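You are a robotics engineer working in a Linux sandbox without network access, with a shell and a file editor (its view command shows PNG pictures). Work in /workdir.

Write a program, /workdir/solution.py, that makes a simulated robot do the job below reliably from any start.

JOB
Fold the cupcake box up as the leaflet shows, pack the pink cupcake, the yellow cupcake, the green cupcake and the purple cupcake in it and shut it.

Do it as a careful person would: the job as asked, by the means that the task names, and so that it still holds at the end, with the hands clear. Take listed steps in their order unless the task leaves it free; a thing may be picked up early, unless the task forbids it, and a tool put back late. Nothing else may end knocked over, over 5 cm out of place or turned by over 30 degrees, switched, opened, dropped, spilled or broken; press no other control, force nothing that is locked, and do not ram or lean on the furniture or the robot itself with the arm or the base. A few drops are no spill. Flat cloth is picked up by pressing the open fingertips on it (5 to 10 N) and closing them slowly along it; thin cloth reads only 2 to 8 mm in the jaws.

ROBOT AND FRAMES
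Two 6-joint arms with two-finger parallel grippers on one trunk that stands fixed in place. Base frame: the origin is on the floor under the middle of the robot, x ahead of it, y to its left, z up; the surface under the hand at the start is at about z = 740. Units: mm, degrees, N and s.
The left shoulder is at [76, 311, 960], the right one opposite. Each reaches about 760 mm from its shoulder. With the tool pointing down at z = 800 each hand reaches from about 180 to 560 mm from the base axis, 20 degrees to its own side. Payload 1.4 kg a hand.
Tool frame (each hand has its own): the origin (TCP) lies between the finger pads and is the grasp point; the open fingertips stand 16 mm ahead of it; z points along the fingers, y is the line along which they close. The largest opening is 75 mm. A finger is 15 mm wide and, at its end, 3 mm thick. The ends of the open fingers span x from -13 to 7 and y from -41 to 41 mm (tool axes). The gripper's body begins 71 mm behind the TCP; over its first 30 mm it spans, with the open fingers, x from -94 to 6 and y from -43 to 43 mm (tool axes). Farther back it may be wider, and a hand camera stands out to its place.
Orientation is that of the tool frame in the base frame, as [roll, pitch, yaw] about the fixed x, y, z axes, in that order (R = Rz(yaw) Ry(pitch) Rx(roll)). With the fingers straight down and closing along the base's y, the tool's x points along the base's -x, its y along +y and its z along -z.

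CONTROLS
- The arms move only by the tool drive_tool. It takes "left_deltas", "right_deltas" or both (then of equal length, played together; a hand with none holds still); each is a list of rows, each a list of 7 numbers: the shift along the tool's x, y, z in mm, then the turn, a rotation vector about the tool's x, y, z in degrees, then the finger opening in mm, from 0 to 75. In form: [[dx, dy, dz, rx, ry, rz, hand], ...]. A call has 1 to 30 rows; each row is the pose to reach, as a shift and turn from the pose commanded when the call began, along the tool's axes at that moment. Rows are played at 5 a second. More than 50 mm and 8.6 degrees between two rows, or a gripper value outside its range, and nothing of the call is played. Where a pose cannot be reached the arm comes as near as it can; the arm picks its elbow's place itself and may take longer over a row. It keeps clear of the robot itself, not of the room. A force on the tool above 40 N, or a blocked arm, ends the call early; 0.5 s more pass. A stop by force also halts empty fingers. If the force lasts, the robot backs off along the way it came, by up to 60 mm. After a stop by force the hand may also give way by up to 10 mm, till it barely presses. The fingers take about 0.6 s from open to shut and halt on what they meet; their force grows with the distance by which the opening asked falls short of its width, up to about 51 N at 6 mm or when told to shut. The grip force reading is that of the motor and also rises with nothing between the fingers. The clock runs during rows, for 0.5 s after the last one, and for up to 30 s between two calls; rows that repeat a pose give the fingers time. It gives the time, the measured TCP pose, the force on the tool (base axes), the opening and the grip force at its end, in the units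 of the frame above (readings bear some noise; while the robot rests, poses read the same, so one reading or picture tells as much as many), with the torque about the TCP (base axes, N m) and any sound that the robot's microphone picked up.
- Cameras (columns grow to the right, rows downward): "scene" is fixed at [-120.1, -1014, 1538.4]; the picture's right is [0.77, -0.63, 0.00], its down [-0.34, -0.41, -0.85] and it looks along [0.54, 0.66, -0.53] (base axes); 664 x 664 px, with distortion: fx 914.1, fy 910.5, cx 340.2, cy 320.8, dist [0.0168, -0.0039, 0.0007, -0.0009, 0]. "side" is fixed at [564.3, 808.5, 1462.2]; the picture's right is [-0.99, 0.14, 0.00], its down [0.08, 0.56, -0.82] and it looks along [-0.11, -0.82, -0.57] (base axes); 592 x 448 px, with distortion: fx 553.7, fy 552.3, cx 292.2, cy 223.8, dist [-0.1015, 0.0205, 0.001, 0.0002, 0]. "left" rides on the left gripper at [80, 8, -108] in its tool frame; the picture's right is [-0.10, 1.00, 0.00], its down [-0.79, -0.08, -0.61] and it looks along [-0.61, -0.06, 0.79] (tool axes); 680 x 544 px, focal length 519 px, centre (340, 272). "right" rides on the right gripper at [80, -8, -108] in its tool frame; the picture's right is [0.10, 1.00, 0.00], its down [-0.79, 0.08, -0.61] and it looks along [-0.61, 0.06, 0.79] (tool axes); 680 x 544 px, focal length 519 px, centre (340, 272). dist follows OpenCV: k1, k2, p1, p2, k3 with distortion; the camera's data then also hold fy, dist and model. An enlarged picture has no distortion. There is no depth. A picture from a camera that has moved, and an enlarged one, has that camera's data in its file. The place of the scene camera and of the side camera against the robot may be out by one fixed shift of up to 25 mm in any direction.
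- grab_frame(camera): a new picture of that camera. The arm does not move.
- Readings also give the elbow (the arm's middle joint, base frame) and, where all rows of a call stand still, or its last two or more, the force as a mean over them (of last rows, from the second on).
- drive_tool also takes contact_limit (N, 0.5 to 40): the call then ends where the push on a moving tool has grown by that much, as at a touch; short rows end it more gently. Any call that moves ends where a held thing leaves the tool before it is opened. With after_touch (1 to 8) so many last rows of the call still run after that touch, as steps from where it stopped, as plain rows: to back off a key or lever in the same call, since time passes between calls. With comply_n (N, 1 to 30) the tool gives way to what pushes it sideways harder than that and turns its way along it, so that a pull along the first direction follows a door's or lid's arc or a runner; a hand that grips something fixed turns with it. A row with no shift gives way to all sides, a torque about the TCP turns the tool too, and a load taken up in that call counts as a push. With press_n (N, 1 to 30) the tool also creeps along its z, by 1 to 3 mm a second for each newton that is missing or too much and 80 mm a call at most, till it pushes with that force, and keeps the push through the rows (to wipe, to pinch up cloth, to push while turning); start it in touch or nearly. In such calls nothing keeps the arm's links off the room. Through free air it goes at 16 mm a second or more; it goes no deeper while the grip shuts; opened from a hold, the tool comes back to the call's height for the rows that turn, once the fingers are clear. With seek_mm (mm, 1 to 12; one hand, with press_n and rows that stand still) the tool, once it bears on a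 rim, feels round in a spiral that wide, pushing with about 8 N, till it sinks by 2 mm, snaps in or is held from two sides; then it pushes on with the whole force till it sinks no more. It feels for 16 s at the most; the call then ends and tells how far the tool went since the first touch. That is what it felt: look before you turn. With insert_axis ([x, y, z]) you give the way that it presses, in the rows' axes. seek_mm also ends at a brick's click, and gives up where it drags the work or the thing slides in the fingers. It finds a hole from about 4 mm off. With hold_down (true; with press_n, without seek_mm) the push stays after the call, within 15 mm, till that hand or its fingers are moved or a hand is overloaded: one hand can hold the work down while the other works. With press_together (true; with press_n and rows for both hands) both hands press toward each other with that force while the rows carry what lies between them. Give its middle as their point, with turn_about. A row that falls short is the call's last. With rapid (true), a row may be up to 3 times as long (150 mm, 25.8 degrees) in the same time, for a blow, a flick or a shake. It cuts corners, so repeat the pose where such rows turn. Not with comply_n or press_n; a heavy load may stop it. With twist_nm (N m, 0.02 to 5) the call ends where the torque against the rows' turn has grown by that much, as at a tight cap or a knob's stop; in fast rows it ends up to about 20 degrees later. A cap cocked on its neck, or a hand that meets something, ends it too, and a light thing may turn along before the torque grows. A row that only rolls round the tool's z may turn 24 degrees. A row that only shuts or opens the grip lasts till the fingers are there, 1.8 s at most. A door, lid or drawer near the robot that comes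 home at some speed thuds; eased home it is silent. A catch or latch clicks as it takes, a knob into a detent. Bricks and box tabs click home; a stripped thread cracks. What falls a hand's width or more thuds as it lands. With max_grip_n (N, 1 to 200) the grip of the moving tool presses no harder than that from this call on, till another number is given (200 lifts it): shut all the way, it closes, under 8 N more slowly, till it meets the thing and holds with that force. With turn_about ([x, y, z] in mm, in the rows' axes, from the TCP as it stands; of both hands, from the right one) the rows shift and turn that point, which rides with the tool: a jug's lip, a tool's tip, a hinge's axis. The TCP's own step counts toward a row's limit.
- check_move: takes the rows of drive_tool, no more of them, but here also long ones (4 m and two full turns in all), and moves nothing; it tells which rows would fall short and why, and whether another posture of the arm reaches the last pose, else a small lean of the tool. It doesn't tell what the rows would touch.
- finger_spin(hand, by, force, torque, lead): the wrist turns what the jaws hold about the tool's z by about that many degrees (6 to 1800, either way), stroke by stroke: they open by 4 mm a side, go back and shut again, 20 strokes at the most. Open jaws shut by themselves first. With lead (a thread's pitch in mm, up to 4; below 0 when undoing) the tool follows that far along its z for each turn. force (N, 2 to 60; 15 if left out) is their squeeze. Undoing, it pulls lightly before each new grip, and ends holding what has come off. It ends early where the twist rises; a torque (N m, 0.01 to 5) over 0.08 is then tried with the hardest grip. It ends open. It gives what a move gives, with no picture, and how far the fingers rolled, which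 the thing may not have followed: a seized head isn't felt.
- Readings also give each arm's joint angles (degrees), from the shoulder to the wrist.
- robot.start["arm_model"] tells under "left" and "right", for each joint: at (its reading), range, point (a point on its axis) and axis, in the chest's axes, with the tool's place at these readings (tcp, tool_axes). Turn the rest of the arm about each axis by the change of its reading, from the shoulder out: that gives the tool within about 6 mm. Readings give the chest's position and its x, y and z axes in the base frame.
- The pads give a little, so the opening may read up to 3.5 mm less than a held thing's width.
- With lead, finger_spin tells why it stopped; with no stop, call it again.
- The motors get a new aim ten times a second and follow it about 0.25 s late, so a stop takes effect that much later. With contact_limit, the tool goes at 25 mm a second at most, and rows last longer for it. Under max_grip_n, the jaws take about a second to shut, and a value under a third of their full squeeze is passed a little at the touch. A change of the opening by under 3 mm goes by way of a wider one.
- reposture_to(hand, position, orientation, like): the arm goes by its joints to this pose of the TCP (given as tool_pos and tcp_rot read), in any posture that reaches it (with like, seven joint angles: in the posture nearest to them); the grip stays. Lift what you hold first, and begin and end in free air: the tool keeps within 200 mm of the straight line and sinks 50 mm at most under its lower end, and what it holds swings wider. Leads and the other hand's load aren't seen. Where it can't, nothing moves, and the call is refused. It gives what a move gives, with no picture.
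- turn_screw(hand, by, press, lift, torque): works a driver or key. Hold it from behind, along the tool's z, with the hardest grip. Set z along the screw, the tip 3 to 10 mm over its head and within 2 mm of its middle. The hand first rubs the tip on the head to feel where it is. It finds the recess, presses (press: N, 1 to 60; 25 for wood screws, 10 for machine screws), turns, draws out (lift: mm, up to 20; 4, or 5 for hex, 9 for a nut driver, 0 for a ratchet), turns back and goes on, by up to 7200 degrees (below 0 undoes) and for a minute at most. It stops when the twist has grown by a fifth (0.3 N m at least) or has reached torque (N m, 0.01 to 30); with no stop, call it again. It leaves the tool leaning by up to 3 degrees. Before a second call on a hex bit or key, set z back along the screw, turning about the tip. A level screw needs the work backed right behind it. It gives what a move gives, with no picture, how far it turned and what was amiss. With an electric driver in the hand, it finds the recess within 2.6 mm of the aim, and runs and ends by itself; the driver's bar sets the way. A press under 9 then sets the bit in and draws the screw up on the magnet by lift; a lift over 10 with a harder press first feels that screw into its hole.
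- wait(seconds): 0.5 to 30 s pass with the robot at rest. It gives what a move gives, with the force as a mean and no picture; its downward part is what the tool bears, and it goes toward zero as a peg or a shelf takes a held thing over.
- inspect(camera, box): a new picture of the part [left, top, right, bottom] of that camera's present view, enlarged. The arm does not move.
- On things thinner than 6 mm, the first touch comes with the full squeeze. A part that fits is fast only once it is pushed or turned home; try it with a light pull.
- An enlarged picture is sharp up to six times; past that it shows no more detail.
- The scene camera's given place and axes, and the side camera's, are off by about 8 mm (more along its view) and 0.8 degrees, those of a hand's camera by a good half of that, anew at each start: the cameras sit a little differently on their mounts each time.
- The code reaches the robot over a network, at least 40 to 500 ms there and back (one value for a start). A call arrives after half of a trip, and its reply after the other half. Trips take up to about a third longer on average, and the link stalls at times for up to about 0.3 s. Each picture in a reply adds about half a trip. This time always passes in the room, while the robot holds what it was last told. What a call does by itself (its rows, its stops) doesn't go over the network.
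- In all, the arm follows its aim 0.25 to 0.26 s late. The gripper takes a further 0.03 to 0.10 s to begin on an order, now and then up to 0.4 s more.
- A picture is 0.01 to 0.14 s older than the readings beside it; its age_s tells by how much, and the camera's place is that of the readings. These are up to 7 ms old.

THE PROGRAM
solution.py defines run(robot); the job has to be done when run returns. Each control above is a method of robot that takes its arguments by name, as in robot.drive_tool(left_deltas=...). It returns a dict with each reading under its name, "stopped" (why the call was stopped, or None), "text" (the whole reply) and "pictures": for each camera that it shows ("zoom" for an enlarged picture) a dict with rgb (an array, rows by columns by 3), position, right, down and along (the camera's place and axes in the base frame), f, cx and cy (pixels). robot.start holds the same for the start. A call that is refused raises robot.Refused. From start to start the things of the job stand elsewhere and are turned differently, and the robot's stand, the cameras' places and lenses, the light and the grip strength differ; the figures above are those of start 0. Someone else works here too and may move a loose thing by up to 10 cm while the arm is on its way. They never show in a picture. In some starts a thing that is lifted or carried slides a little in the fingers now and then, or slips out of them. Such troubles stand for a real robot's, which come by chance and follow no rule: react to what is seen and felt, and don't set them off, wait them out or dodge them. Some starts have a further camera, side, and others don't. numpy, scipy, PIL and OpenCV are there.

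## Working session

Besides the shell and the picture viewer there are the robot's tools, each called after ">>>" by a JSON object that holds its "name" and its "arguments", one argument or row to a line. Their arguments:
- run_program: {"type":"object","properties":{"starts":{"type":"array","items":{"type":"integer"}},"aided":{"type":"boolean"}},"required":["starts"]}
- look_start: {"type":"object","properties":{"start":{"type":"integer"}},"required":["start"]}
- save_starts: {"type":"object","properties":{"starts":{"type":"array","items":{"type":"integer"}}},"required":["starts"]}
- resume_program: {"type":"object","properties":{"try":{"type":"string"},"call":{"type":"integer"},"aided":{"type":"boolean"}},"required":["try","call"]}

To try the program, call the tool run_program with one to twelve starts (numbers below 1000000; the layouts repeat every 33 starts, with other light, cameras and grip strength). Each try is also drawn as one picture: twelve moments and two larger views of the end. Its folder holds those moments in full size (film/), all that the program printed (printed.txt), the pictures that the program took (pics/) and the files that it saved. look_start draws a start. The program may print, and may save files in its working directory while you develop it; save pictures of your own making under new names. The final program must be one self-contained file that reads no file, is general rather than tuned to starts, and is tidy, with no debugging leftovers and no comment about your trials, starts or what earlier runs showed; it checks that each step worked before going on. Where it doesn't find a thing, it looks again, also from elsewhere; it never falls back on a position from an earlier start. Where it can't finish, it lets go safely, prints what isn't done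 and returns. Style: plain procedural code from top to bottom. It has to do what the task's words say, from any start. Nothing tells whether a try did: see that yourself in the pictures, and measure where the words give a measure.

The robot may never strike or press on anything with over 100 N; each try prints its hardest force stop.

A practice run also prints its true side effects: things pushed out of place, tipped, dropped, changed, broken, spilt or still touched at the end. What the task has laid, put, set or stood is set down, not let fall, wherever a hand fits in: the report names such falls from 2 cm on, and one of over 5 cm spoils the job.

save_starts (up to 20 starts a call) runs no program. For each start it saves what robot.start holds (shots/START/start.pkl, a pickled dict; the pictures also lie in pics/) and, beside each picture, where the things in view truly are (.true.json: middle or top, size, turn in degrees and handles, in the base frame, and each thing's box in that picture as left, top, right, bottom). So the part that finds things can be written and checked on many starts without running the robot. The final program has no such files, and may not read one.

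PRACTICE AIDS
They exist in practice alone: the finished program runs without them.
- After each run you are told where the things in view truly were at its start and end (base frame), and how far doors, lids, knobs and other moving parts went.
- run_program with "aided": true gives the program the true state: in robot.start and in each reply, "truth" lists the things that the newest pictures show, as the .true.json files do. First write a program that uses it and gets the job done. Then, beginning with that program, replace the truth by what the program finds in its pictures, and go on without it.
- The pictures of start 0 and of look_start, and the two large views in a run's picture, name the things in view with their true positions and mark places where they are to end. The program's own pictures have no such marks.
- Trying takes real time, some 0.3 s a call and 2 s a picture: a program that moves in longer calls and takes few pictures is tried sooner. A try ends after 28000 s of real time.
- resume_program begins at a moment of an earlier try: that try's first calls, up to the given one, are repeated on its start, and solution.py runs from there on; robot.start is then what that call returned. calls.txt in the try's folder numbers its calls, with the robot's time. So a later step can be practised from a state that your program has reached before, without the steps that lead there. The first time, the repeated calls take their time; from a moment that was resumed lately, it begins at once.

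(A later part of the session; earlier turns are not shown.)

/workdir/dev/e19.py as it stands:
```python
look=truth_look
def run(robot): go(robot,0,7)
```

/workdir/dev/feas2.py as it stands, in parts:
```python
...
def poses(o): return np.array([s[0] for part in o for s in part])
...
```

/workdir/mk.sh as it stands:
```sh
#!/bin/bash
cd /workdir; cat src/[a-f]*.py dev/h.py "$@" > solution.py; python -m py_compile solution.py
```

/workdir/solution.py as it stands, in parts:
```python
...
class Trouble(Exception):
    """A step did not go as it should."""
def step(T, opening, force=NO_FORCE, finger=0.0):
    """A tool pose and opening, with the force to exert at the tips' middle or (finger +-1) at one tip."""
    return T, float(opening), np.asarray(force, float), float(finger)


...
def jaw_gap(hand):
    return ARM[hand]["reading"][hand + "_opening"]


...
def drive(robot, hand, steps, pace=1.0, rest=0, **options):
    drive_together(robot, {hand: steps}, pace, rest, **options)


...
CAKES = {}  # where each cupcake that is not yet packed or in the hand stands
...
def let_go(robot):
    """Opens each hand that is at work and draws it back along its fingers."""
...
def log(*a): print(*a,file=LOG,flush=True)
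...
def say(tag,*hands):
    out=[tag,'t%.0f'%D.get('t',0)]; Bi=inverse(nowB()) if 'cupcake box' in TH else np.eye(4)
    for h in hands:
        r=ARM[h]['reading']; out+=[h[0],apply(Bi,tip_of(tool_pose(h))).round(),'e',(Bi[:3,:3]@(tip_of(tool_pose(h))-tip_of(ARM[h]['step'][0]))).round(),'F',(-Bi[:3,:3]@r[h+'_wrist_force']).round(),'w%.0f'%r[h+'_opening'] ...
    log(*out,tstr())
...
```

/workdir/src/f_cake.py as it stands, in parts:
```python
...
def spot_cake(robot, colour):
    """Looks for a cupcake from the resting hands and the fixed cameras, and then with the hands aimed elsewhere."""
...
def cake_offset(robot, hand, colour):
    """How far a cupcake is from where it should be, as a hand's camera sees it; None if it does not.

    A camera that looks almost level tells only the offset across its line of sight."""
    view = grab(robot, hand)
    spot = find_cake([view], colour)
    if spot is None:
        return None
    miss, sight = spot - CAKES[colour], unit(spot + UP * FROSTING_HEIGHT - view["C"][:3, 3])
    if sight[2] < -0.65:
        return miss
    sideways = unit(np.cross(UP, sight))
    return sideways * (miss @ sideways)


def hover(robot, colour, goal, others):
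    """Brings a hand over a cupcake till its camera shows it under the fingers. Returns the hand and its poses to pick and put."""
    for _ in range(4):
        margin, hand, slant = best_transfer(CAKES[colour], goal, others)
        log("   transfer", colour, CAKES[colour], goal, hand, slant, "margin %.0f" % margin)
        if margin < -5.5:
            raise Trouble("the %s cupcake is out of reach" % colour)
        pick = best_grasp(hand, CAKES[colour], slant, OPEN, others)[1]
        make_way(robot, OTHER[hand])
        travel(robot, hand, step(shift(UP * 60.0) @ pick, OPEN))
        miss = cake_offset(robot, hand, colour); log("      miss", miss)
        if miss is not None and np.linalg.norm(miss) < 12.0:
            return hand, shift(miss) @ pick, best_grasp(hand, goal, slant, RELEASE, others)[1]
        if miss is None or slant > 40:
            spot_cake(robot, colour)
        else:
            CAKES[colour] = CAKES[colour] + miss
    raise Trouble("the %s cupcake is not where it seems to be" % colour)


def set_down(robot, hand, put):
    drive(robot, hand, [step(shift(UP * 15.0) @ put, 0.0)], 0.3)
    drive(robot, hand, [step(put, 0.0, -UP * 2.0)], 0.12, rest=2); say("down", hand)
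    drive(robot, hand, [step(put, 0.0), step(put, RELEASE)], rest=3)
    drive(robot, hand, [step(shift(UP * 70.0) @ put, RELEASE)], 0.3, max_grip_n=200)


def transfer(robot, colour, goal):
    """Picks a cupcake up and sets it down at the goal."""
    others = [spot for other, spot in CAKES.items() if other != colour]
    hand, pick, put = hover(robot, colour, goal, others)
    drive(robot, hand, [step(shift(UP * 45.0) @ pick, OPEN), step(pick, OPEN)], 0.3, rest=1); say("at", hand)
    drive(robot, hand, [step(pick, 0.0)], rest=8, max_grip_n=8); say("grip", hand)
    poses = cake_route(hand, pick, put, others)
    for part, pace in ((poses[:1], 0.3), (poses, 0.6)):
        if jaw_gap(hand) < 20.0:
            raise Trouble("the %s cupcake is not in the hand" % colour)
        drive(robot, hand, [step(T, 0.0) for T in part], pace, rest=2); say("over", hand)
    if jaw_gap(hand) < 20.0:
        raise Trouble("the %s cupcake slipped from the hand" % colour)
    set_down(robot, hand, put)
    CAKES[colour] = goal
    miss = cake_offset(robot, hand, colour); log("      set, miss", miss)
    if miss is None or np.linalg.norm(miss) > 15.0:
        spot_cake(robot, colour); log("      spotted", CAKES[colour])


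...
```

>>> {"name": "run_program", "arguments": {
  "starts": [0,4,5,11,16,2,3,14,18,9],
  "aided": true
}}

```text
start 0: the program ran to its end; ended at 115 s after 47 calls; force stops 0; side effects: none; picture: runs/087_start0/film.png
truly, at the start (base frame, mm): cupcake box middle [473.0, -168.0, 741.0], turned -163.0 degrees; pink cupcake middle [511.0, 173.0, 761.0], turned -126.0 degrees; cupcake box inside top [473.0, -170.0, 743.0], turned -163.0 degrees; yellow cupcake middle [498.0, 83.0, 761.0], turned -34.0 degrees; green cupcake middle [591.0, 31.0, 761.0], turned -16.0 degrees; purple cupcake middle [621.0, 151.0, 761.0], turned -171.0 degrees; cupcake box right front ear middle [343.0, -94.0, 741.0], turned to -0.0 degrees (shut 90.0, open 0.0); cupcake box right side middle [374.0, -198.0, 741.0], turned to -0.0 degrees (shut 90.0, open 0.0); cupcake box front wall middle [442.0, -64.0, 741.0], turned to -0.0 degrees (shut 90.0, open 0.0); cupcake box wall top middle [433.0, -36.0, 741.0], turned to -0.0 degrees (shut 90.0, open 0.0); cupcake box inner wall middle [425.0, -8.0, 741.0], turned to -0.0 degrees (shut 90.0, open 0.0); cupcake box right back ear middle [405.0, -301.0, 741.0], turned to 0.0 degrees (shut 90.0, open 0.0); cupcake box back wall middle [504.0, -272.0, 741.0], turned to -0.0 degrees (shut 90.0, open 0.0); cupcake box left front ear middle [541.0, -36.0, 741.0], turned to -0.0 degrees (shut 90.0, open 0.0); cupcake box left side middle [572.0, -139.0, 741.0], turned to -0.0 degrees (shut 90.0, open 0.0); cupcake box right lid wing middle [445.0, -400.0, 741.0], turned to 0.0 degrees (shut 90.0, open 0.0)
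truly, at the end (base frame, mm): cupcake box middle [473.0, -168.0, 741.0], turned -163.0 degrees; pink cupcake middle [550.0, 235.0, 761.0], turned -117.0 degrees; cupcake box inside top [473.0, -170.0, 743.0], turned -163.0 degrees; yellow cupcake middle [498.0, 83.0, 761.0], turned -34.0 degrees; green cupcake middle [591.0, 31.0, 761.0], turned -16.0 degrees; purple cupcake middle [621.0, 151.0, 761.0], turned -171.0 degrees; cupcake box inner wall middle [425.0, -8.0, 741.0], turned to -0.0 degrees (shut 90.0, open 0.0); cupcake box wall top middle [433.0, -36.0, 741.0], turned to -0.0 degrees (shut 90.0, open 0.0); cupcake box left front ear middle [541.0, -36.0, 741.0], turned to -0.0 degrees (shut 90.0, open 0.0); cupcake box front wall middle [442.0, -64.0, 741.0], turned to -0.0 degrees (shut 90.0, open 0.0); cupcake box right front ear middle [343.0, -94.0, 741.0], turned to -0.0 degrees (shut 90.0, open 0.0); cupcake box left side middle [572.0, -139.0, 741.0], turned to -0.0 degrees (shut 90.0, open 0.0); cupcake box right back ear middle [405.0, -301.0, 741.0], turned to 0.0 degrees (shut 90.0, open 0.0); cupcake box right lid wing middle [445.0, -400.0, 741.0], turned to 0.0 degrees (shut 90.0, open 0.0); cupcake box right side middle [374.0, -198.0, 741.0], turned to -0.0 degrees (shut 90.0, open 0.0); ball of twine middle [898.0, 180.0, 775.0], turned -90.0 degrees
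truly, parts that move: cupcake box right front ear turns from 90 (shut) to 0 (open) degrees: -0 at the start, -0 to -0 on the way, -0 at the end; cupcake box right side turns from 90 (shut) to 0 (open) degrees: -0 at the start, -0 to -0 on the way, -0 at the end; cupcake box front wall turns from 90 (shut) to 0 (open) degrees: -0 at the start, -0 to -0 on the way, -0 at the end; cupcake box wall top turns from 90 (shut) to 0 (open) degrees: -0 at the start, -0 to -0 on the way, -0 at the end; cupcake box inner wall turns from 90 (shut) to 0 (open) degrees: -0 at the start, -0 to -0 on the way, -0 at the end; cupcake box right back ear turns from 90 (shut) to 0 (open) degrees: 0 at the start, 0 to 0 on the way, 0 at the end; cupcake box back wall turns from 90 (shut) to 0 (open) degrees: -0 at the start, -0 to -0 on the way, -0 at the end; cupcake box left front ear turns from 90 (shut) to 0 (open) degrees: -0 at the start, -0 to -0 on the way, -0 at the end
Trying again: the pink cupcake is not in the hand

start 4: the program ran to its end; ended at 128 s after 52 calls; force stops 0; side effects: none; picture: runs/087_start4/film.png
truly, at the start (base frame, mm): cupcake box middle [532.0, -214.0, 741.0], turned 167.0 degrees; pink cupcake middle [487.0, 117.0, 761.0], turned 62.0 degrees; cupcake box inside top [532.0, -215.0, 743.0], turned 167.0 degrees; yellow cupcake middle [640.0, 244.0, 761.0], turned 156.0 degrees; green cupcake middle [624.0, 85.0, 761.0], turned 104.0 degrees; purple cupcake middle [463.0, 33.0, 761.0], turned 130.0 degrees; cupcake box right front ear middle [455.0, -86.0, 741.0], turned to -0.0 degrees (shut 90.0, open 0.0); cupcake box right side middle [432.0, -191.0, 741.0], turned to -0.0 degrees (shut 90.0, open 0.0); cupcake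 box right back ear middle [408.0, -296.0, 741.0], turned to 0.0 degrees (shut 90.0, open 0.0); cupcake box inner wall middle [569.0, -50.0, 741.0], turned to -0.0 degrees (shut 90.0, open 0.0); cupcake box wall top middle [563.0, -79.0, 741.0], turned to -0.0 degrees (shut 90.0, open 0.0); cupcake box front wall middle [556.0, -108.0, 741.0], turned to -0.0 degrees (shut 90.0, open 0.0); cupcake box back wall middle [509.0, -319.0, 741.0], turned to -0.0 degrees (shut 90.0, open 0.0); cupcake box right lid wing middle [395.0, -403.0, 741.0], turned to 0.0 degrees (shut 90.0, open 0.0)
truly, at the end (base frame, mm): cupcake box middle [532.0, -214.0, 741.0], turned 167.0 degrees; pink cupcake middle [487.0, 117.0, 761.0], turned 62.0 degrees; cupcake box inside top [532.0, -215.0, 743.0], turned 167.0 degrees; yellow cupcake middle [558.0, 345.0, 761.0], turned 156.0 degrees; green cupcake middle [624.0, 85.0, 761.0], turned 104.0 degrees; purple cupcake middle [463.0, 33.0, 761.0], turned 130.0 degrees; cupcake box right lid wing middle [395.0, -403.0, 741.0], turned to 0.0 degrees (shut 90.0, open 0.0); cupcake box right back ear middle [408.0, -296.0, 741.0], turned to 0.0 degrees (shut 90.0, open 0.0); cupcake box right side middle [432.0, -191.0, 741.0], turned to -0.0 degrees (shut 90.0, open 0.0); cupcake box lid middle [486.0, -420.0, 741.0], turned to -0.0 degrees (shut 90.0, open 0.0); cupcake box back wall middle [509.0, -319.0, 741.0], turned to -0.0 degrees (shut 90.0, open 0.0); cupcake box inner wall middle [569.0, -50.0, 741.0], turned to -0.0 degrees (shut 90.0, open 0.0); cupcake box lid flap middle [465.0, -516.0, 741.0], turned to 0.0 degrees (shut 90.0, open 0.0); cupcake box wall top middle [563.0, -79.0, 741.0], turned to -0.0 degrees (shut 90.0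, open 0.0); cupcake box right front ear middle [455.0, -86.0, 741.0], turned to -0.0 degrees (shut 90.0, open 0.0)
truly, parts that move: cupcake box right front ear turns from 90 (shut) to 0 (open) degrees: -0 at the start, -0 to -0 on the way, -0 at the end; cupcake box right side turns from 90 (shut) to 0 (open) degrees: -0 at the start, -0 to -0 on the way, -0 at the end; cupcake box right back ear turns from 90 (shut) to 0 (open) degrees: 0 at the start, 0 to 0 on the way, 0 at the end; cupcake box inner wall turns from 90 (shut) to 0 (open) degrees: -0 at the start, -0 to -0 on the way, -0 at the end; cupcake box wall top turns from 90 (shut) to 0 (open) degrees: -0 at the start, -0 to -0 on the way, -0 at the end; cupcake box front wall turns from 90 (shut) to 0 (open) degrees: -0 at the start, -0 to -0 on the way, -0 at the end; cupcake box back wall turns from 90 (shut) to 0 (open) degrees: -0 at the start, -0 to -0 on the way, -0 at the end; cupcake box right lid wing turns from 90 (shut) to 0 (open) degrees: 0 at the start, 0 to 0 on the way, 0 at the end

start 5: the program ran to its end; ended at 119 s after 52 calls; force stops 0; side effects: none; picture: runs/087_start5/film.png
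truly, at the start (base frame, mm): cupcake box middle [370.0, -254.0, 741.0], turned 121.0 degrees; pink cupcake middle [360.0, 31.0, 761.0], turned 31.0 degrees; cupcake box inside top [368.0, -255.0, 743.0], turned 121.0 degrees; yellow cupcake middle [566.0, 182.0, 761.0], turned 70.0 degrees; green cupcake middle [521.0, 47.0, 761.0], turned -130.0 degrees; purple cupcake middle [704.0, -49.0, 761.0], turned 96.0 degrees; cupcake box right side middle [316.0, -166.0, 741.0], turned to -0.0 degrees (shut 90.0, open 0.0); cupcake box right back ear middle [224.0, -222.0, 741.0], turned to 0.0 degrees (shut 90.0, open 0.0); cupcake box back wall middle [277.0, -311.0, 741.0], turned to -0.0 degrees (shut 90.0, open 0.0); cupcake box right front ear middle [408.0, -110.0, 741.0], turned to -0.0 degrees (shut 90.0, open 0.0); cupcake box front wall middle [462.0, -198.0, 741.0], turned to -0.0 degrees (shut 90.0, open 0.0); cupcake box right lid wing middle [138.0, -287.0, 741.0], turned to 0.0 degrees (shut 90.0, open 0.0); cupcake box wall top middle [488.0, -182.0, 741.0], turned to -0.0 degrees (shut 90.0, open 0.0); cupcake box lid middle [189.0, -364.0, 741.0], turned to 0.0 degrees (shut 90.0, open 0.0); cupcake box left side middle [424.0, -342.0, 741.0], turned to -0.0 degrees (shut 90.0, open 0.0); cupcake box left back ear middle [332.0, -398.0, 741.0], turned to 0.0 degrees (shut 90.0, open 0.0)
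truly, at the end (base frame, mm): cupcake box middle [370.0, -254.0, 741.0], turned 121.0 degrees; pink cupcake middle [360.0, 31.0, 761.0], turned 31.0 degrees; cupcake box inside top [368.0, -255.0, 743.0], turned 121.0 degrees; yellow cupcake middle [569.0, 281.0, 761.0], turned 80.0 degrees; green cupcake middle [521.0, 47.0, 761.0], turned -130.0 degrees; purple cupcake middle [704.0, -49.0, 761.0], turned 96.0 degrees; cupcake box back wall middle [277.0, -311.0, 741.0], turned to -0.0 degrees (shut 90.0, open 0.0); cupcake box lid middle [189.0, -364.0, 741.0], turned to 0.0 degrees (shut 90.0, open 0.0); cupcake box left lid wing middle [235.0, -445.0, 741.0], turned to 0.0 degrees (shut 90.0, open 0.0); cupcake box left back ear middle [332.0, -398.0, 741.0], turned to 0.0 degrees (shut 90.0, open 0.0); cupcake box right lid wing middle [138.0, -287.0, 741.0], turned to 0.0 degrees (shut 90.0, open 0.0); cupcake box right back ear middle [224.0, -222.0, 741.0], turned to 0.0 degrees (shut 90.0, open 0.0); cupcake box lid flap middle [106.0, -416.0, 741.0], turned to 0.0 degrees (shut 90.0, open 0.0); leaflet middle [458.0, -518.0, 873.0], turned -142.0 degrees; cupcake box left side middle [424.0, -342.0, 741.0], turned to -0.0 degrees (shut 90.0, open 0.0); cupcake box right side middle [316.0, -166.0, 741.0], turned to -0.0 degrees (shut 90.0, open 0.0)
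truly, parts that move: cupcake box right side turns from 90 (shut) to 0 (open) degrees: -0 at the start, -0 to -0 on the way, -0 at the end; cupcake box right back ear turns from 90 (shut) to 0 (open) degrees: 0 at the start, 0 to 0 on the way, 0 at the end; cupcake box back wall turns from 90 (shut) to 0 (open) degrees: -0 at the start, -0 to -0 on the way, -0 at the end; cupcake box right front ear turns from 90 (shut) to 0 (open) degrees: -0 at the start, -0 to -0 on the way, -0 at the end; cupcake box front wall turns from 90 (shut) to 0 (open) degrees: -0 at the start, -0 to -0 on the way, -0 at the end; cupcake box right lid wing turns from 90 (shut) to 0 (open) degrees: 0 at the start, 0 to 0 on the way, 0 at the end; cupcake box wall top turns from 90 (shut) to 0 (open) degrees: -0 at the start, -0 to -0 on the way, -0 at the end; cupcake box lid turns from 90 (shut) to 0 (open) degrees: 0 at the start, 0 to 0 on the way, 0 at the end

start 11: the program ran to its end; ended at 120 s after 53 calls; force stops 0; side effects: none; picture: runs/087_start11/film.png
truly, at the start (base frame, mm): cupcake box middle [463.0, -190.0, 741.0], turned -46.0 degrees; pink cupcake middle [566.0, 160.0, 761.0], turned -176.0 degrees; cupcake box inside top [464.0, -188.0, 743.0], turned -46.0 degrees; yellow cupcake middle [456.0, 47.0, 761.0], turned -109.0 degrees; green cupcake middle [460.0, 240.0, 761.0], turned 98.0 degrees; purple cupcake middle [745.0, 196.0, 761.0], turned 23.0 degrees; cupcake box left front ear middle [314.0, -189.0, 741.0], turned to -0.0 degrees (shut 90.0, open 0.0); cupcake box left side middle [392.0, -115.0, 741.0], turned to -0.0 degrees (shut 90.0, open 0.0); cupcake box left back ear middle [470.0, -41.0, 741.0], turned to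 0.0 degrees (shut 90.0, open 0.0); cupcake box left lid wing middle [555.0, 25.0, 741.0], turned to 0.0 degrees (shut 90.0, open 0.0); cupcake box front wall middle [385.0, -264.0, 741.0], turned to -0.0 degrees (shut 90.0, open 0.0); cupcake box wall top middle [363.0, -285.0, 741.0], turned to -0.0 degrees (shut 90.0, open 0.0); cupcake box inner wall middle [342.0, -305.0, 741.0], turned to 0.0 degrees (shut 90.0, open 0.0); cupcake box back wall middle [542.0, -115.0, 741.0], turned to -0.0 degrees (shut 90.0, open 0.0); cupcake box lid middle [616.0, -44.0, 741.0], turned to 0.0 degrees (shut 90.0, open 0.0); cupcake box lid flap middle [688.0, 24.0, 741.0], turned to 0.0 degrees (shut 90.0, open 0.0)
truly, at the end (base frame, mm): cupcake box middle [463.0, -190.0, 741.0], turned -46.0 degrees; pink cupcake middle [566.0, 160.0, 761.0], turned -176.0 degrees; cupcake box inside top [464.0, -188.0, 743.0], turned -46.0 degrees; yellow cupcake middle [456.0, 47.0, 761.0], turned -109.0 degrees; green cupcake middle [587.0, 278.0, 761.0], turned 138.0 degrees; purple cupcake middle [745.0, 196.0, 761.0], turned 23.0 degrees; cupcake box left lid wing middle [555.0, 25.0, 741.0], turned to 0.0 degrees (shut 90.0, open 0.0); cupcake box lid flap middle [688.0, 24.0, 741.0], turned to 0.0 degrees (shut 90.0, open 0.0); ball of twine middle [898.0, 180.0, 775.0], turned -90.0 degrees; cupcake box lid middle [616.0, -44.0, 741.0], turned to 0.0 degrees (shut 90.0, open 0.0); cupcake box left back ear middle [470.0, -41.0, 741.0], turned to 0.0 degrees (shut 90.0, open 0.0); cupcake box inner wall middle [342.0, -305.0, 741.0], turned to 0.0 degrees (shut 90.0, open 0.0); cupcake box wall top middle [363.0, -285.0, 741.0], turned to -0.0 degrees (shut 90.0, open 0.0);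 cupcake box left front ear middle [314.0, -189.0, 741.0], turned to -0.0 degrees (shut 90.0, open 0.0); cupcake box front wall middle [385.0, -264.0, 741.0], turned to -0.0 degrees (shut 90.0, open 0.0); cupcake box back wall middle [542.0, -115.0, 741.0], turned to -0.0 degrees (shut 90.0, open 0.0)
truly, parts that move: cupcake box left front ear turns from 90 (shut) to 0 (open) degrees: -0 at the start, -0 to -0 on the way, -0 at the end; cupcake box left side turns from 90 (shut) to 0 (open) degrees: -0 at the start, -0 to -0 on the way, -0 at the end; cupcake box left back ear turns from 90 (shut) to 0 (open) degrees: 0 at the start, 0 to 0 on the way, 0 at the end; cupcake box left lid wing turns from 90 (shut) to 0 (open) degrees: 0 at the start, 0 to 0 on the way, 0 at the end; cupcake box front wall turns from 90 (shut) to 0 (open) degrees: -0 at the start, -0 to -0 on the way, -0 at the end; cupcake box wall top turns from 90 (shut) to 0 (open) degrees: -0 at the start, -0 to -0 on the way, -0 at the end; cupcake box inner wall turns from 90 (shut) to 0 (open) degrees: 0 at the start, 0 to 0 on the way, 0 at the end; cupcake box back wall turns from 90 (shut) to 0 (open) degrees: -0 at the start, -0 to -0 on the way, -0 at the end

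start 16: the program ran to its end; ended at 118 s after 50 calls; force stops 0; side effects: none; picture: runs/087_start16/film.png
truly, at the start (base frame, mm): cupcake box middle [340.0, -202.0, 741.0], turned -57.0 degrees; pink cupcake middle [680.0, 144.0, 761.0], turned 165.0 degrees; cupcake box inside top [341.0, -201.0, 743.0], turned -57.0 degrees; yellow cupcake middle [366.0, 39.0, 761.0], turned 138.0 degrees; green cupcake middle [558.0, 85.0, 761.0], turned -34.0 degrees; purple cupcake middle [708.0, 2.0, 761.0], turned 148.0 degrees; cupcake box right side middle [397.0, -288.0, 741.0], turned to -0.0 degrees (shut 90.0, open 0.0); cupcake box right front ear middle [307.0, -347.0, 741.0], turned to -0.0 degrees (shut 90.0, open 0.0); cupcake box front wall middle [250.0, -261.0, 741.0], turned to -0.0 degrees (shut 90.0, open 0.0); cupcake box right back ear middle [487.0, -228.0, 741.0], turned to 0.0 degrees (shut 90.0, open 0.0); cupcake box back wall middle [430.0, -142.0, 741.0], turned to -0.0 degrees (shut 90.0, open 0.0); cupcake box wall top middle [225.0, -278.0, 741.0], turned to -0.0 degrees (shut 90.0, open 0.0); cupcake box left side middle [283.0, -116.0, 741.0], turned to -0.0 degrees (shut 90.0, open 0.0); cupcake box inner wall middle [200.0, -294.0, 741.0], turned to -0.0 degrees (shut 90.0, open 0.0); cupcake box left front ear middle [194.0, -175.0, 741.0], turned to -0.0 degrees (shut 90.0, open 0.0); cupcake box left back ear middle [373.0, -56.0, 741.0], turned to 0.0 degrees (shut 90.0, open 0.0)
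truly, at the end (base frame, mm): cupcake box middle [340.0, -202.0, 741.0], turned -57.0 degrees; pink cupcake middle [571.0, 283.0, 761.0], turned 114.0 degrees; cupcake box inside top [341.0, -201.0, 743.0], turned -57.0 degrees; yellow cupcake middle [366.0, 39.0, 761.0], turned 138.0 degrees; green cupcake middle [558.0, 85.0, 761.0], turned -34.0 degrees; purple cupcake middle [708.0, 2.0, 761.0], turned 148.0 degrees; cupcake box inner wall middle [200.0, -294.0, 741.0], turned to -0.0 degrees (shut 90.0, open 0.0); cupcake box wall top middle [225.0, -278.0, 741.0], turned to -0.0 degrees (shut 90.0, open 0.0); cupcake box left lid wing middle [468.0, -6.0, 741.0], turned to 0.0 degrees (shut 90.0, open 0.0); cupcake box front wall middle [250.0, -261.0, 741.0], turned to -0.0 degrees (shut 90.0, open 0.0); cupcake box right front ear middle [307.0, -347.0, 741.0], turned to -0.0 degrees (shut 90.0, open 0.0); cupcake box lid flap middle [598.0, -31.0, 741.0], turned to 0.0 degrees (shut 90.0, open 0.0); cupcake box left front ear middle [194.0, -175.0, 741.0], turned to -0.0 degrees (shut 90.0, open 0.0); cupcake box right side middle [397.0, -288.0, 741.0], turned to -0.0 degrees (shut 90.0, open 0.0); cupcake box left side middle [283.0, -116.0, 741.0], turned to -0.0 degrees (shut 90.0, open 0.0); cupcake box lid middle [516.0, -85.0, 741.0], turned to 0.0 degrees (shut 90.0, open 0.0)
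truly, parts that move: cupcake box right side turns from 90 (shut) to 0 (open) degrees: -0 at the start, -0 to -0 on the way, -0 at the end; cupcake box right front ear turns from 90 (shut) to 0 (open) degrees: -0 at the start, -0 to -0 on the way, -0 at the end; cupcake box front wall turns from 90 (shut) to 0 (open) degrees: -0 at the start, -0 to -0 on the way, -0 at the end; cupcake box right back ear turns from 90 (shut) to 0 (open) degrees: 0 at the start, 0 to 0 on the way, 0 at the end; cupcake box back wall turns from 90 (shut) to 0 (open) degrees: -0 at the start, -0 to -0 on the way, -0 at the end; cupcake box wall top turns from 90 (shut) to 0 (open) degrees: -0 at the start, -0 to -0 on the way, -0 at the end; cupcake box left side turns from 90 (shut) to 0 (open) degrees: -0 at the start, -0 to -0 on the way, -0 at the end; cupcake box inner wall turns from 90 (shut) to 0 (open) degrees: -0 at the start, -0 to -0 on the way, -0 at the end

start 2: the program ran to its end; ended at 133 s after 53 calls; force stops 0; side effects: none; picture: runs/087_start2/film.png
truly, at the start (base frame, mm): cupcake box middle [401.0, -193.0, 741.0], turned 148.0 degrees; pink cupcake middle [380.0, 91.0, 761.0], turned -113.0 degrees; cupcake box inside top [400.0, -195.0, 743.0], turned 148.0 degrees; yellow cupcake middle [308.0, 167.0, 761.0], turned 30.0 degrees; green cupcake middle [492.0, 58.0, 761.0], turned -20.0 degrees; purple cupcake middle [455.0, 141.0, 761.0], turned -132.0 degrees; cupcake box right side middle [313.0, -138.0, 741.0], turned to -0.0 degrees (shut 90.0, open 0.0); cupcake box right back ear middle [256.0, -229.0, 741.0], turned to 0.0 degrees (shut 90.0, open 0.0); cupcake box right front ear middle [371.0, -47.0, 741.0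], turned to -0.0 degrees (shut 90.0, open 0.0); cupcake box back wall middle [343.0, -285.0, 741.0], turned to -0.0 degrees (shut 90.0, open 0.0); cupcake box front wall middle [458.0, -102.0, 741.0], turned to -0.0 degrees (shut 90.0, open 0.0); cupcake box wall top middle [474.0, -76.0, 741.0], turned to -0.0 degrees (shut 90.0, open 0.0); cupcake box inner wall middle [490.0, -51.0, 741.0], turned to -0.0 degrees (shut 90.0, open 0.0); cupcake box right lid wing middle [208.0, -326.0, 741.0], turned to 0.0 degrees (shut 90.0, open 0.0); cupcake box left side middle [488.0, -248.0, 741.0], turned to -0.0 degrees (shut 90.0, open 0.0); cupcake box lid middle [288.0, -372.0, 741.0], turned to -0.0 degrees (shut 90.0, open 0.0)
truly, at the end (base frame, mm): cupcake box middle [401.0, -193.0, 741.0], turned 148.0 degrees; pink cupcake middle [380.0, 91.0, 761.0], turned -113.0 degrees; cupcake box inside top [400.0, -195.0, 743.0], turned 148.0 degrees; yellow cupcake middle [576.0, 243.0, 761.0], turned -61.0 degrees; green cupcake middle [492.0, 58.0, 761.0], turned -20.0 degrees; purple cupcake middle [455.0, 141.0, 761.0], turned -132.0 degrees; ball of twine middle [848.0, 130.0, 775.0], turned -90.0 degrees; cupcake box inner wall middle [490.0, -51.0, 741.0], turned to -0.0 degrees (shut 90.0, open 0.0); cupcake box right lid wing middle [208.0, -326.0, 741.0], turned to 0.0 degrees (shut 90.0, open 0.0); cupcake box lid middle [288.0, -372.0, 741.0], turned to -0.0 degrees (shut 90.0, open 0.0); cupcake box right back ear middle [256.0, -229.0, 741.0], turned to 0.0 degrees (shut 90.0, open 0.0); cupcake box back wall middle [343.0, -285.0, 741.0], turned to -0.0 degrees (shut 90.0, open 0.0); cupcake box wall top middle [474.0, -76.0, 741.0], turned to -0.0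 degrees (shut 90.0, open 0.0); cupcake box lid flap middle [236.0, -455.0, 741.0], turned to 0.0 degrees (shut 90.0, open 0.0); cupcake box left lid wing middle [365.0, -424.0, 741.0], turned to 0.0 degrees (shut 90.0, open 0.0); cupcake box right front ear middle [371.0, -47.0, 741.0], turned to -0.0 degrees (shut 90.0, open 0.0)
truly, parts that move: cupcake box right side turns from 90 (shut) to 0 (open) degrees: -0 at the start, -0 to -0 on the way, -0 at the end; cupcake box right back ear turns from 90 (shut) to 0 (open) degrees: 0 at the start, 0 to 0 on the way, 0 at the end; cupcake box right front ear turns from 90 (shut) to 0 (open) degrees: -0 at the start, -0 to -0 on the way, -0 at the end; cupcake box back wall turns from 90 (shut) to 0 (open) degrees: -0 at the start, -0 to -0 on the way, -0 at the end; cupcake box front wall turns from 90 (shut) to 0 (open) degrees: -0 at the start, -0 to -0 on the way, -0 at the end; cupcake box wall top turns from 90 (shut) to 0 (open) degrees: -0 at the start, -0 to -0 on the way, -0 at the end; cupcake box inner wall turns from 90 (shut) to 0 (open) degrees: -0 at the start, -0 to -0 on the way, -0 at the end; cupcake box right lid wing turns from 90 (shut) to 0 (open) degrees: 0 at the start, 0 to 0 on the way, 0 at the end

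start 3: the program ran to its end; ended at 100 s after 41 calls; force stops 0; side effects: none; picture: runs/087_start3/film.png
truly, at the start (base frame, mm): cupcake box middle [392.0, -222.0, 741.0], turned -179.0 degrees; pink cupcake middle [472.0, 23.0, 761.0], turned 79.0 degrees; cupcake box inside top [392.0, -223.0, 743.0], turned -179.0 degrees; yellow cupcake middle [594.0, 226.0, 761.0], turned -174.0 degrees; green cupcake middle [550.0, -39.0, 761.0], turned 129.0 degrees; purple cupcake middle [374.0, 137.0, 761.0], turned 163.0 degrees; cupcake box right front ear middle [287.0, -116.0, 741.0], turned to -0.0 degrees (shut 90.0, open 0.0); cupcake box right side middle [288.0, -223.0, 741.0], turned to -0.0 degrees (shut 90.0, open 0.0); cupcake box front wall middle [390.0, -113.0, 741.0], turned to -0.0 degrees (shut 90.0, open 0.0); cupcake box wall top middle [390.0, -83.0, 741.0], turned to -0.0 degrees (shut 90.0, open 0.0); cupcake box inner wall middle [389.0, -54.0, 741.0], turned to -0.0 degrees (shut 90.0, open 0.0); cupcake box right back ear middle [290.0, -331.0, 741.0], turned to 0.0 degrees (shut 90.0, open 0.0); cupcake box back wall middle [393.0, -330.0, 741.0], turned to -0.0 degrees (shut 90.0, open 0.0); cupcake box left front ear middle [493.0, -113.0, 741.0], turned to -0.0 degrees (shut 90.0, open 0.0); cupcake box left side middle [495.0, -220.0, 741.0], turned to -0.0 degrees (shut 90.0, open 0.0); cupcake box left back ear middle [496.0, -328.0, 741.0], turned to 0.0 degrees (shut 90.0, open 0.0)
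truly, at the end (base frame, mm): cupcake box middle [392.0, -222.0, 741.0], turned -179.0 degrees; pink cupcake middle [472.0, 23.0, 761.0], turned 79.0 degrees; cupcake box inside top [392.0, -223.0, 743.0], turned -179.0 degrees; yellow cupcake middle [594.0, 226.0, 761.0], turned -174.0 degrees; green cupcake middle [550.0, -39.0, 761.0], turned 129.0 degrees; purple cupcake middle [374.0, 137.0, 761.0], turned 163.0 degrees; cupcake box right back ear middle [290.0, -331.0, 741.0], turned to 0.0 degrees (shut 90.0, open 0.0); cupcake box right lid wing middle [302.0, -437.0, 741.0], turned to 0.0 degrees (shut 90.0, open 0.0); cupcake box right side middle [288.0, -223.0, 741.0], turned to -0.0 degrees (shut 90.0, open 0.0); cupcake box back wall middle [393.0, -330.0, 741.0], turned to -0.0 degrees (shut 90.0, open 0.0); cupcake box lid middle [395.0, -433.0, 741.0], turned to 0.0 degrees (shut 90.0, open 0.0); cupcake box right front ear middle [287.0, -116.0, 741.0], turned to -0.0 degrees (shut 90.0, open 0.0); cupcake box lid flap middle [396.0, -531.0, 741.0], turned to 0.0 degrees (shut 90.0, open 0.0); cupcake box left back ear middle [496.0, -328.0, 741.0], turned to 0.0 degrees (shut 90.0, open 0.0); cupcake box left lid wing middle [487.0, -435.0, 741.0], turned to 0.0 degrees (shut 90.0, open 0.0); cupcake box front wall middle [390.0, -113.0, 741.0], turned to -0.0 degrees (shut 90.0, open 0.0)
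truly, parts that move: cupcake box right front ear turns from 90 (shut) to 0 (open) degrees: -0 at the start, -0 to -0 on the way, -0 at the end; cupcake box right side turns from 90 (shut) to 0 (open) degrees: -0 at the start, -0 to -0 on the way, -0 at the end; cupcake box front wall turns from 90 (shut) to 0 (open) degrees: -0 at the start, -0 to -0 on the way, -0 at the end; cupcake box wall top turns from 90 (shut) to 0 (open) degrees: -0 at the start, -0 to -0 on the way, -0 at the end; cupcake box inner wall turns from 90 (shut) to 0 (open) degrees: -0 at the start, -0 to -0 on the way, -0 at the end; cupcake box right back ear turns from 90 (shut) to 0 (open) degrees: 0 at the start, 0 to 0 on the way, 0 at the end; cupcake box back wall turns from 90 (shut) to 0 (open) degrees: -0 at the start, -0 to -0 on the way, -0 at the end; cupcake box left front ear turns from 90 (shut) to 0 (open) degrees: -0 at the start, -0 to -0 on the way, -0 at the end

start 14: the program ran to its end; ended at 132 s after 51 calls; force stops 0; side effects: none; picture: runs/087_start14/film.png
truly, at the start (base frame, mm): cupcake box middle [387.0, -210.0, 741.0], turned 124.0 degrees; pink cupcake middle [539.0, 68.0, 761.0], turned 33.0 degrees; cupcake box inside top [385.0, -211.0, 743.0], turned 124.0 degrees; yellow cupcake middle [625.0, 101.0, 761.0], turned -80.0 degrees; green cupcake middle [453.0, 82.0, 761.0], turned -82.0 degrees; purple cupcake middle [594.0, 205.0, 761.0], turned 90.0 degrees; cupcake box right side middle [329.0, -124.0, 741.0], turned to -0.0 degrees (shut 90.0, open 0.0); cupcake box back wall middle [297.0, -271.0, 741.0], turned to -0.0 degrees (shut 90.0, open 0.0); cupcake box right back ear middle [240.0, -185.0, 741.0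], turned to 0.0 degrees (shut 90.0, open 0.0); cupcake box front wall middle [476.0, -150.0, 741.0], turned to -0.0 degrees (shut 90.0, open 0.0); cupcake box right front ear middle [418.0, -65.0, 741.0], turned to -0.0 degrees (shut 90.0, open 0.0); cupcake box wall top middle [501.0, -133.0, 741.0], turned to -0.0 degrees (shut 90.0, open 0.0); cupcake box left side middle [444.0, -296.0, 741.0], turned to -0.0 degrees (shut 90.0, open 0.0); cupcake box inner wall middle [526.0, -116.0, 741.0], turned to -0.0 degrees (shut 90.0, open 0.0); cupcake box left back ear middle [355.0, -356.0, 741.0], turned to 0.0 degrees (shut 90.0, open 0.0); cupcake box left front ear middle [533.0, -235.0, 741.0], turned to -0.0 degrees (shut 90.0, open 0.0)
truly, at the end (base frame, mm): cupcake box middle [387.0, -210.0, 741.0], turned 124.0 degrees; pink cupcake middle [539.0, 68.0, 761.0], turned 33.0 degrees; cupcake box inside top [385.0, -211.0, 743.0], turned 124.0 degrees; yellow cupcake middle [625.0, 101.0, 761.0], turned -80.0 degrees; green cupcake middle [453.0, 82.0, 761.0], turned -82.0 degrees; purple cupcake middle [589.0, 314.0, 761.0], turned 80.0 degrees; cupcake box lid middle [211.0, -328.0, 741.0], turned to 0.0 degrees (shut 90.0, open 0.0); cupcake box back wall middle [297.0, -271.0, 741.0], turned to -0.0 degrees (shut 90.0, open 0.0); cupcake box left lid wing middle [260.0, -407.0, 741.0], turned to 0.0 degrees (shut 90.0, open 0.0); cupcake box right lid wing middle [157.0, -253.0, 741.0], turned to 0.0 degrees (shut 90.0, open 0.0); cupcake box left back ear middle [355.0, -356.0, 741.0], turned to 0.0 degrees (shut 90.0, open 0.0); cupcake box lid flap middle [130.0, -383.0, 741.0], turned to 0.0 degrees (shut 90.0, open 0.0); cupcake box right back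 ear middle [240.0, -185.0, 741.0], turned to 0.0 degrees (shut 90.0, open 0.0); cupcake box left side middle [444.0, -296.0, 741.0], turned to -0.0 degrees (shut 90.0, open 0.0); cupcake box right side middle [329.0, -124.0, 741.0], turned to -0.0 degrees (shut 90.0, open 0.0); cupcake box right front ear middle [418.0, -65.0, 741.0], turned to -0.0 degrees (shut 90.0, open 0.0)
truly, parts that move: cupcake box right side turns from 90 (shut) to 0 (open) degrees: -0 at the start, -0 to -0 on the way, -0 at the end; cupcake box back wall turns from 90 (shut) to 0 (open) degrees: -0 at the start, -0 to -0 on the way, -0 at the end; cupcake box right back ear turns from 90 (shut) to 0 (open) degrees: 0 at the start, 0 to 0 on the way, 0 at the end; cupcake box front wall turns from 90 (shut) to 0 (open) degrees: -0 at the start, -0 to -0 on the way, -0 at the end; cupcake box right front ear turns from 90 (shut) to 0 (open) degrees: -0 at the start, -0 to -0 on the way, -0 at the end; cupcake box wall top turns from 90 (shut) to 0 (open) degrees: -0 at the start, -0 to -0 on the way, -0 at the end; cupcake box left side turns from 90 (shut) to 0 (open) degrees: -0 at the start, -0 to -0 on the way, -0 at the end; cupcake box inner wall turns from 90 (shut) to 0 (open) degrees: -0 at the start, -0 to -0 on the way, -0 at the end

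start 18: the program ran to its end; ended at 123 s after 53 calls; force stops 0; side effects: none; picture: runs/087_start18/film.png
truly, at the start (base frame, mm): cupcake box middle [398.0, -260.0, 741.0], turned -53.0 degrees; pink cupcake middle [501.0, 172.0, 761.0], turned 20.0 degrees; cupcake box inside top [399.0, -259.0, 743.0], turned -53.0 degrees; yellow cupcake middle [528.0, 71.0, 761.0], turned -144.0 degrees; green cupcake middle [387.0, 30.0, 761.0], turned 143.0 degrees; purple cupcake middle [680.0, 39.0, 761.0], turned -54.0 degrees; cupcake box left side middle [335.0, -177.0, 741.0], turned to -0.0 degrees (shut 90.0, open 0.0); cupcake box left back ear middle [421.0, -113.0, 741.0], turned to 0.0 degrees (shut 90.0, open 0.0); cupcake box left front ear middle [250.0, -242.0, 741.0], turned to -0.0 degrees (shut 90.0, open 0.0); cupcake box back wall middle [484.0, -194.0, 741.0], turned to -0.0 degrees (shut 90.0, open 0.0); cupcake box front wall middle [311.0, -325.0, 741.0], turned to -0.0 degrees (shut 90.0, open 0.0); cupcake box wall top middle [287.0, -343.0, 741.0], turned to -0.0 degrees (shut 90.0, open 0.0); cupcake box right side middle [460.0, -342.0, 741.0], turned to -0.0 degrees (shut 90.0, open 0.0); cupcake box left lid wing middle [513.0, -56.0, 741.0], turned to 0.0 degrees (shut 90.0, open 0.0); cupcake box inner wall middle [264.0, -361.0, 741.0], turned to -0.0 degrees (shut 90.0, open 0.0); cupcake box lid middle [566.0, -132.0, 741.0], turned to 0.0 degrees (shut 90.0, open 0.0)
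truly, at the end (base frame, mm): cupcake box middle [398.0, -260.0, 741.0], turned -53.0 degrees; pink cupcake middle [563.0, 269.0, 761.0], turned 5.0 degrees; cupcake box inside top [399.0, -259.0, 743.0], turned -53.0 degrees; yellow cupcake middle [528.0, 71.0, 761.0], turned -144.0 degrees; green cupcake middle [387.0, 30.0, 761.0], turned 143.0 degrees; purple cupcake middle [680.0, 39.0, 761.0], turned -54.0 degrees; cupcake box inner wall middle [264.0, -361.0, 741.0], turned to -0.0 degrees (shut 90.0, open 0.0); cupcake box wall top middle [287.0, -343.0, 741.0], turned to -0.0 degrees (shut 90.0, open 0.0); cupcake box front wall middle [311.0, -325.0, 741.0], turned to -0.0 degrees (shut 90.0, open 0.0); cupcake box left front ear middle [250.0, -242.0, 741.0], turned to -0.0 degrees (shut 90.0, open 0.0); cupcake box left lid wing middle [513.0, -56.0, 741.0], turned to 0.0 degrees (shut 90.0, open 0.0); cupcake box right front ear middle [374.0, -407.0, 741.0], turned to -0.0 degrees (shut 90.0, open 0.0); cupcake box lid flap middle [645.0, -73.0, 741.0], turned to 0.0 degrees (shut 90.0, open 0.0); cupcake box left side middle [335.0, -177.0, 741.0], turned to -0.0 degrees (shut 90.0, open 0.0); cupcake box right side middle [460.0, -342.0, 741.0], turned to -0.0 degrees (shut 90.0, open 0.0); leaflet middle [528.0, -497.0, 873.0], turned -136.0 degrees
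truly, parts that move: cupcake box left side turns from 90 (shut) to 0 (open) degrees: -0 at the start, -0 to -0 on the way, -0 at the end; cupcake box left back ear turns from 90 (shut) to 0 (open) degrees: 0 at the start, 0 to 0 on the way, 0 at the end; cupcake box left front ear turns from 90 (shut) to 0 (open) degrees: -0 at the start, -0 to -0 on the way, -0 at the end; cupcake box back wall turns from 90 (shut) to 0 (open) degrees: -0 at the start, -0 to -0 on the way, -0 at the end; cupcake box front wall turns from 90 (shut) to 0 (open) degrees: -0 at the start, -0 to -0 on the way, -0 at the end; cupcake box wall top turns from 90 (shut) to 0 (open) degrees: -0 at the start, -0 to -0 on the way, -0 at the end; cupcake box right side turns from 90 (shut) to 0 (open) degrees: -0 at the start, -0 to -0 on the way, -0 at the end; cupcake box left lid wing turns from 90 (shut) to 0 (open) degrees: 0 at the start, 0 to 0 on the way, 0 at the end

start 9: the program ran to its end; ended at 116 s after 52 calls; force stops 0; side effects: none; picture: runs/087_start9/film.png
truly, at the start (base frame, mm): cupcake box middle [437.0, -223.0, 741.0], turned 178.0 degrees; pink cupcake middle [456.0, 33.0, 761.0], turned 3.0 degrees; cupcake box inside top [437.0, -225.0, 743.0], turned 178.0 degrees; yellow cupcake middle [350.0, 187.0, 761.0], turned -129.0 degrees; green cupcake middle [349.0, 94.0, 761.0], turned 133.0 degrees; purple cupcake middle [472.0, 194.0, 761.0], turned 162.0 degrees; cupcake box right side middle [334.0, -220.0, 741.0], turned to -0.0 degrees (shut 90.0, open 0.0); cupcake box right front ear middle [337.0, -113.0, 741.0], turned to -0.0 degrees (shut 90.0, open 0.0); cupcake box right back ear middle [331.0, -328.0, 741.0], turned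 to 0.0 degrees (shut 90.0, open 0.0); cupcake box front wall middle [440.0, -115.0, 741.0], turned to -0.0 degrees (shut 90.0, open 0.0); cupcake box back wall middle [434.0, -331.0, 741.0], turned to -0.0 degrees (shut 90.0, open 0.0); cupcake box wall top middle [441.0, -85.0, 741.0], turned to -0.0 degrees (shut 90.0, open 0.0); cupcake box inner wall middle [442.0, -56.0, 741.0], turned to -0.0 degrees (shut 90.0, open 0.0); cupcake box left side middle [540.0, -226.0, 741.0], turned to -0.0 degrees (shut 90.0, open 0.0); cupcake box left front ear middle [543.0, -118.0, 741.0], turned to -0.0 degrees (shut 90.0, open 0.0); cupcake box right lid wing middle [339.0, -435.0, 741.0], turned to 0.0 degrees (shut 90.0, open 0.0)
truly, at the end (base frame, mm): cupcake box middle [437.0, -223.0, 741.0], turned 178.0 degrees; pink cupcake middle [456.0, 33.0, 761.0], turned 3.0 degrees; cupcake box inside top [437.0, -225.0, 743.0], turned 178.0 degrees; yellow cupcake middle [350.0, 187.0, 761.0], turned -129.0 degrees; green cupcake middle [349.0, 94.0, 761.0], turned 133.0 degrees; purple cupcake middle [587.0, 299.0, 761.0], turned 163.0 degrees; ball of twine middle [848.0, 180.0, 775.0], turned -90.0 degrees; cupcake box right back ear middle [331.0, -328.0, 741.0], turned to 0.0 degrees (shut 90.0, open 0.0); cupcake box back wall middle [434.0, -331.0, 741.0], turned to -0.0 degrees (shut 90.0, open 0.0); cupcake box right lid wing middle [339.0, -435.0, 741.0], turned to 0.0 degrees (shut 90.0, open 0.0); cupcake box right side middle [334.0, -220.0, 741.0], turned to -0.0 degrees (shut 90.0, open 0.0); cupcake box lid middle [431.0, -434.0, 741.0], turned to 0.0 degrees (shut 90.0, open 0.0); cupcake box left back ear middle [537.0, -333.0, 741.0], turned to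 0.0 degrees (shut 90.0, open 0.0); cupcake box left lid wing middle [524.0, -440.0, 741.0], turned to 0.0 degrees (shut 90.0, open 0.0); cupcake box lid flap middle [429.0, -533.0, 741.0], turned to 0.0 degrees (shut 90.0, open 0.0); cupcake box left side middle [540.0, -226.0, 741.0], turned to -0.0 degrees (shut 90.0, open 0.0)
truly, parts that move: cupcake box right side turns from 90 (shut) to 0 (open) degrees: -0 at the start, -0 to -0 on the way, -0 at the end; cupcake box right front ear turns from 90 (shut) to 0 (open) degrees: -0 at the start, -0 to -0 on the way, -0 at the end; cupcake box right back ear turns from 90 (shut) to 0 (open) degrees: 0 at the start, 0 to 0 on the way, 0 at the end; cupcake box front wall turns from 90 (shut) to 0 (open) degrees: -0 at the start, -0 to -0 on the way, -0 at the end; cupcake box back wall turns from 90 (shut) to 0 (open) degrees: -0 at the start, -0 to -0 on the way, -0 at the end; cupcake box wall top turns from 90 (shut) to 0 (open) degrees: -0 at the start, -0 to -0 on the way, -0 at the end; cupcake box inner wall turns from 90 (shut) to 0 (open) degrees: -0 at the start, -0 to -0 on the way, -0 at the end; cupcake box left side turns from 90 (shut) to 0 (open) degrees: -0 at the start, -0 to -0 on the way, -0 at the end
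```

```bash
cd /workdir && tail -8 runs/087_start0/log.txt; grep -h "Error" runs/087*/log.txt | sort | uniq -c; grep -h "set, miss\|spotted" runs/087*/log.txt; head -20 runs/087_start0/log.txt | cut -c1-200
```

```text
  File "solution.py", line 1715, in persist
    look(robot)
    ~~~~^^^^^^^
  File "solution.py", line 2243, in truth_look
    box_views(robot); dump('look',before=D.get('before'))
    ~~~~~~~~~^^^^^^^
TypeError: box_views() missing 3 required positional arguments: 'target', 'shunned', and 'margin'

     10 TypeError: box_views() missing 3 required positional arguments: 'target', 'shunned', and 'margin'
      set, miss [-1.2 -1.8  0. ]
      set, miss [ 1.5 -0.5  0. ]
      set, miss [-0.6 -0.1  0. ]
      set, miss [-1.3 -1.6  0. ]
      set, miss [-4.1  2.6  0. ]
      set, miss [-0.5 -1.7  0. ]
      set, miss [-4.2  0.7  0. ]
      set, miss [ 0.4 -0.4  0. ]
blank [ 472. -176. -164.] 0.90
sightings [6, 6]
side True
scene True
place [ 469.2 -169.  -163.4] true [ 473. -168. -163.] {'pi': [-3.0, 2.0], 'ye': [-4.0, 3.0], 'gr': [-4.0, 3.0], 'pu': [-5.0, 0.0]}
left [ 0.5  0.5 -0.2  1.4  2.8  0.3] [ 8.1  0.9 -1.7]
right [ 0.   0.1  1.2 -0.1  0.9 -1. ] [11.3  3.4  1.6]
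MARK 0 call 37 t76 {'drive_tool': (17, 29), 'grab_frame': (18, 22), 'inspect': (2, 3)} cpu 19
aside pink [507.1 174.  740. ] [580. 280. 740.]
   transfer pink [507.1 174.  740. ] [580. 280. 740.] left 24 margin 12
      miss [-16.1  30.1   0. ]
   transfer pink [491. 204. 740.] [580. 280. 740.] left 24 margin 12
      miss [-4.6 12.3  0. ]
   transfer pink [486.5 216.3 740. ] [580. 280. 740.] left 24 margin 12
      miss [-1.1  4.   0. ]
at t104 l [-130. -367.   13.] e [-2.  1.  3.] F [-0.  0. -0.] w75 box(473,-168,741,-163 t0) pi(550,235,761 t0) ye(498,83,761 t0) gr(591,31,761 t0) pu(621,151,761 t0) 
grip t112 l [-128. -368.    9.] e [ 0.  1. -0.] F [-0. -0. -0.] w0 
TROUBLE the pink cupcake is not in the hand
state t112 l [-128. -368.    9.] e [ 0.  1. -0.] F [-0. -0. -0.] w0 r [254. 157. 336.] e [ 3.  0. -5.] F [ 1.  1. -0.] w75 
Traceback (most recent call last):
```

```bash
cd /workdir && python - <<'E'
s=open('src/f_cake.py').read()
s=s.replace('''    A camera that looks almost level tells only the offset across its line of sight."""''','''    A camera that looks almost level tells only a small offset across its line of sight."""''')
s=s.replace('''    return sideways * (miss @ sideways)
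''','''    return sideways * (miss @ sideways) if np.linalg.norm(np.cross(miss, sight)) < 14.0 else None
''')
s=s.replace('''        if miss is None or slant > 40:
            spot_cake(robot, colour)
        else:
            CAKES[colour] = CAKES[colour] + miss
''','''        spot_cake(robot, colour); log("      spotted", CAKES[colour])
''')
old=s[s.index('    for part, pace in ((poses[:1]'):s.index('    set_down(robot, hand, put)\n    CAKES')]
new='''    for part, pace in ((poses[:1], 0.3), (poses, 0.6)):
        if jaw_gap(hand) > 20.0:
            drive(robot, hand, [step(T, 0.0) for T in part], pace, rest=2); say("over", hand)
    if jaw_gap(hand) <= 20.0:
        let_go(robot)
        spot_cake(robot, colour); log("      spotted", CAKES[colour])
        raise Trouble("the %s cupcake is not in the hand" % colour)
'''
s=s.replace(old,new)
open('src/f_cake.py','w').write(s)
E
echo 'look=dev_look
def run(robot): go(robot,0,7)' > dev/e19.py; ./mk.sh dev/e19.py; grep -n "look=" solution.py; grep -h -A1 "transfer" runs/08[34]*/log.txt | grep -B1 "miss" | grep -v "^--" | paste - - | awk '{print $(NF-7),$(NF-6),$(NF-5),$(NF-4),$(NF-3),$(NF-2),$(NF-1)}' | sort | tail -14
```

```text
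2244:real_look=look
2285:look=dev_look
margin 12 miss [ 0.4 0.6 -0.
margin 12 miss [ 0.5 0.5 -0.
margin 12 miss [ 0.7 0.6 -0.
margin 12 miss [ 0.8 -1.1 0.
margin 12 miss [ 0.8 2.9 -0.
margin 12 miss [ 0.9 3.4 -0.
margin 12 miss [ 1. -0.4 0.
margin 12 miss [ 1.1 1. -0.
margin 12 miss [ 1.3 2.8 -0.
margin 12 miss [ 1.4 1.9 -0.
margin 12 miss [ 1.7 3.5 -0.
margin 12 miss [ 1.8 2.3 -0.
margin 2 miss [ 0.7 -1.4 -0.
margin 2 miss [ 0.9 7.6 -0.
```

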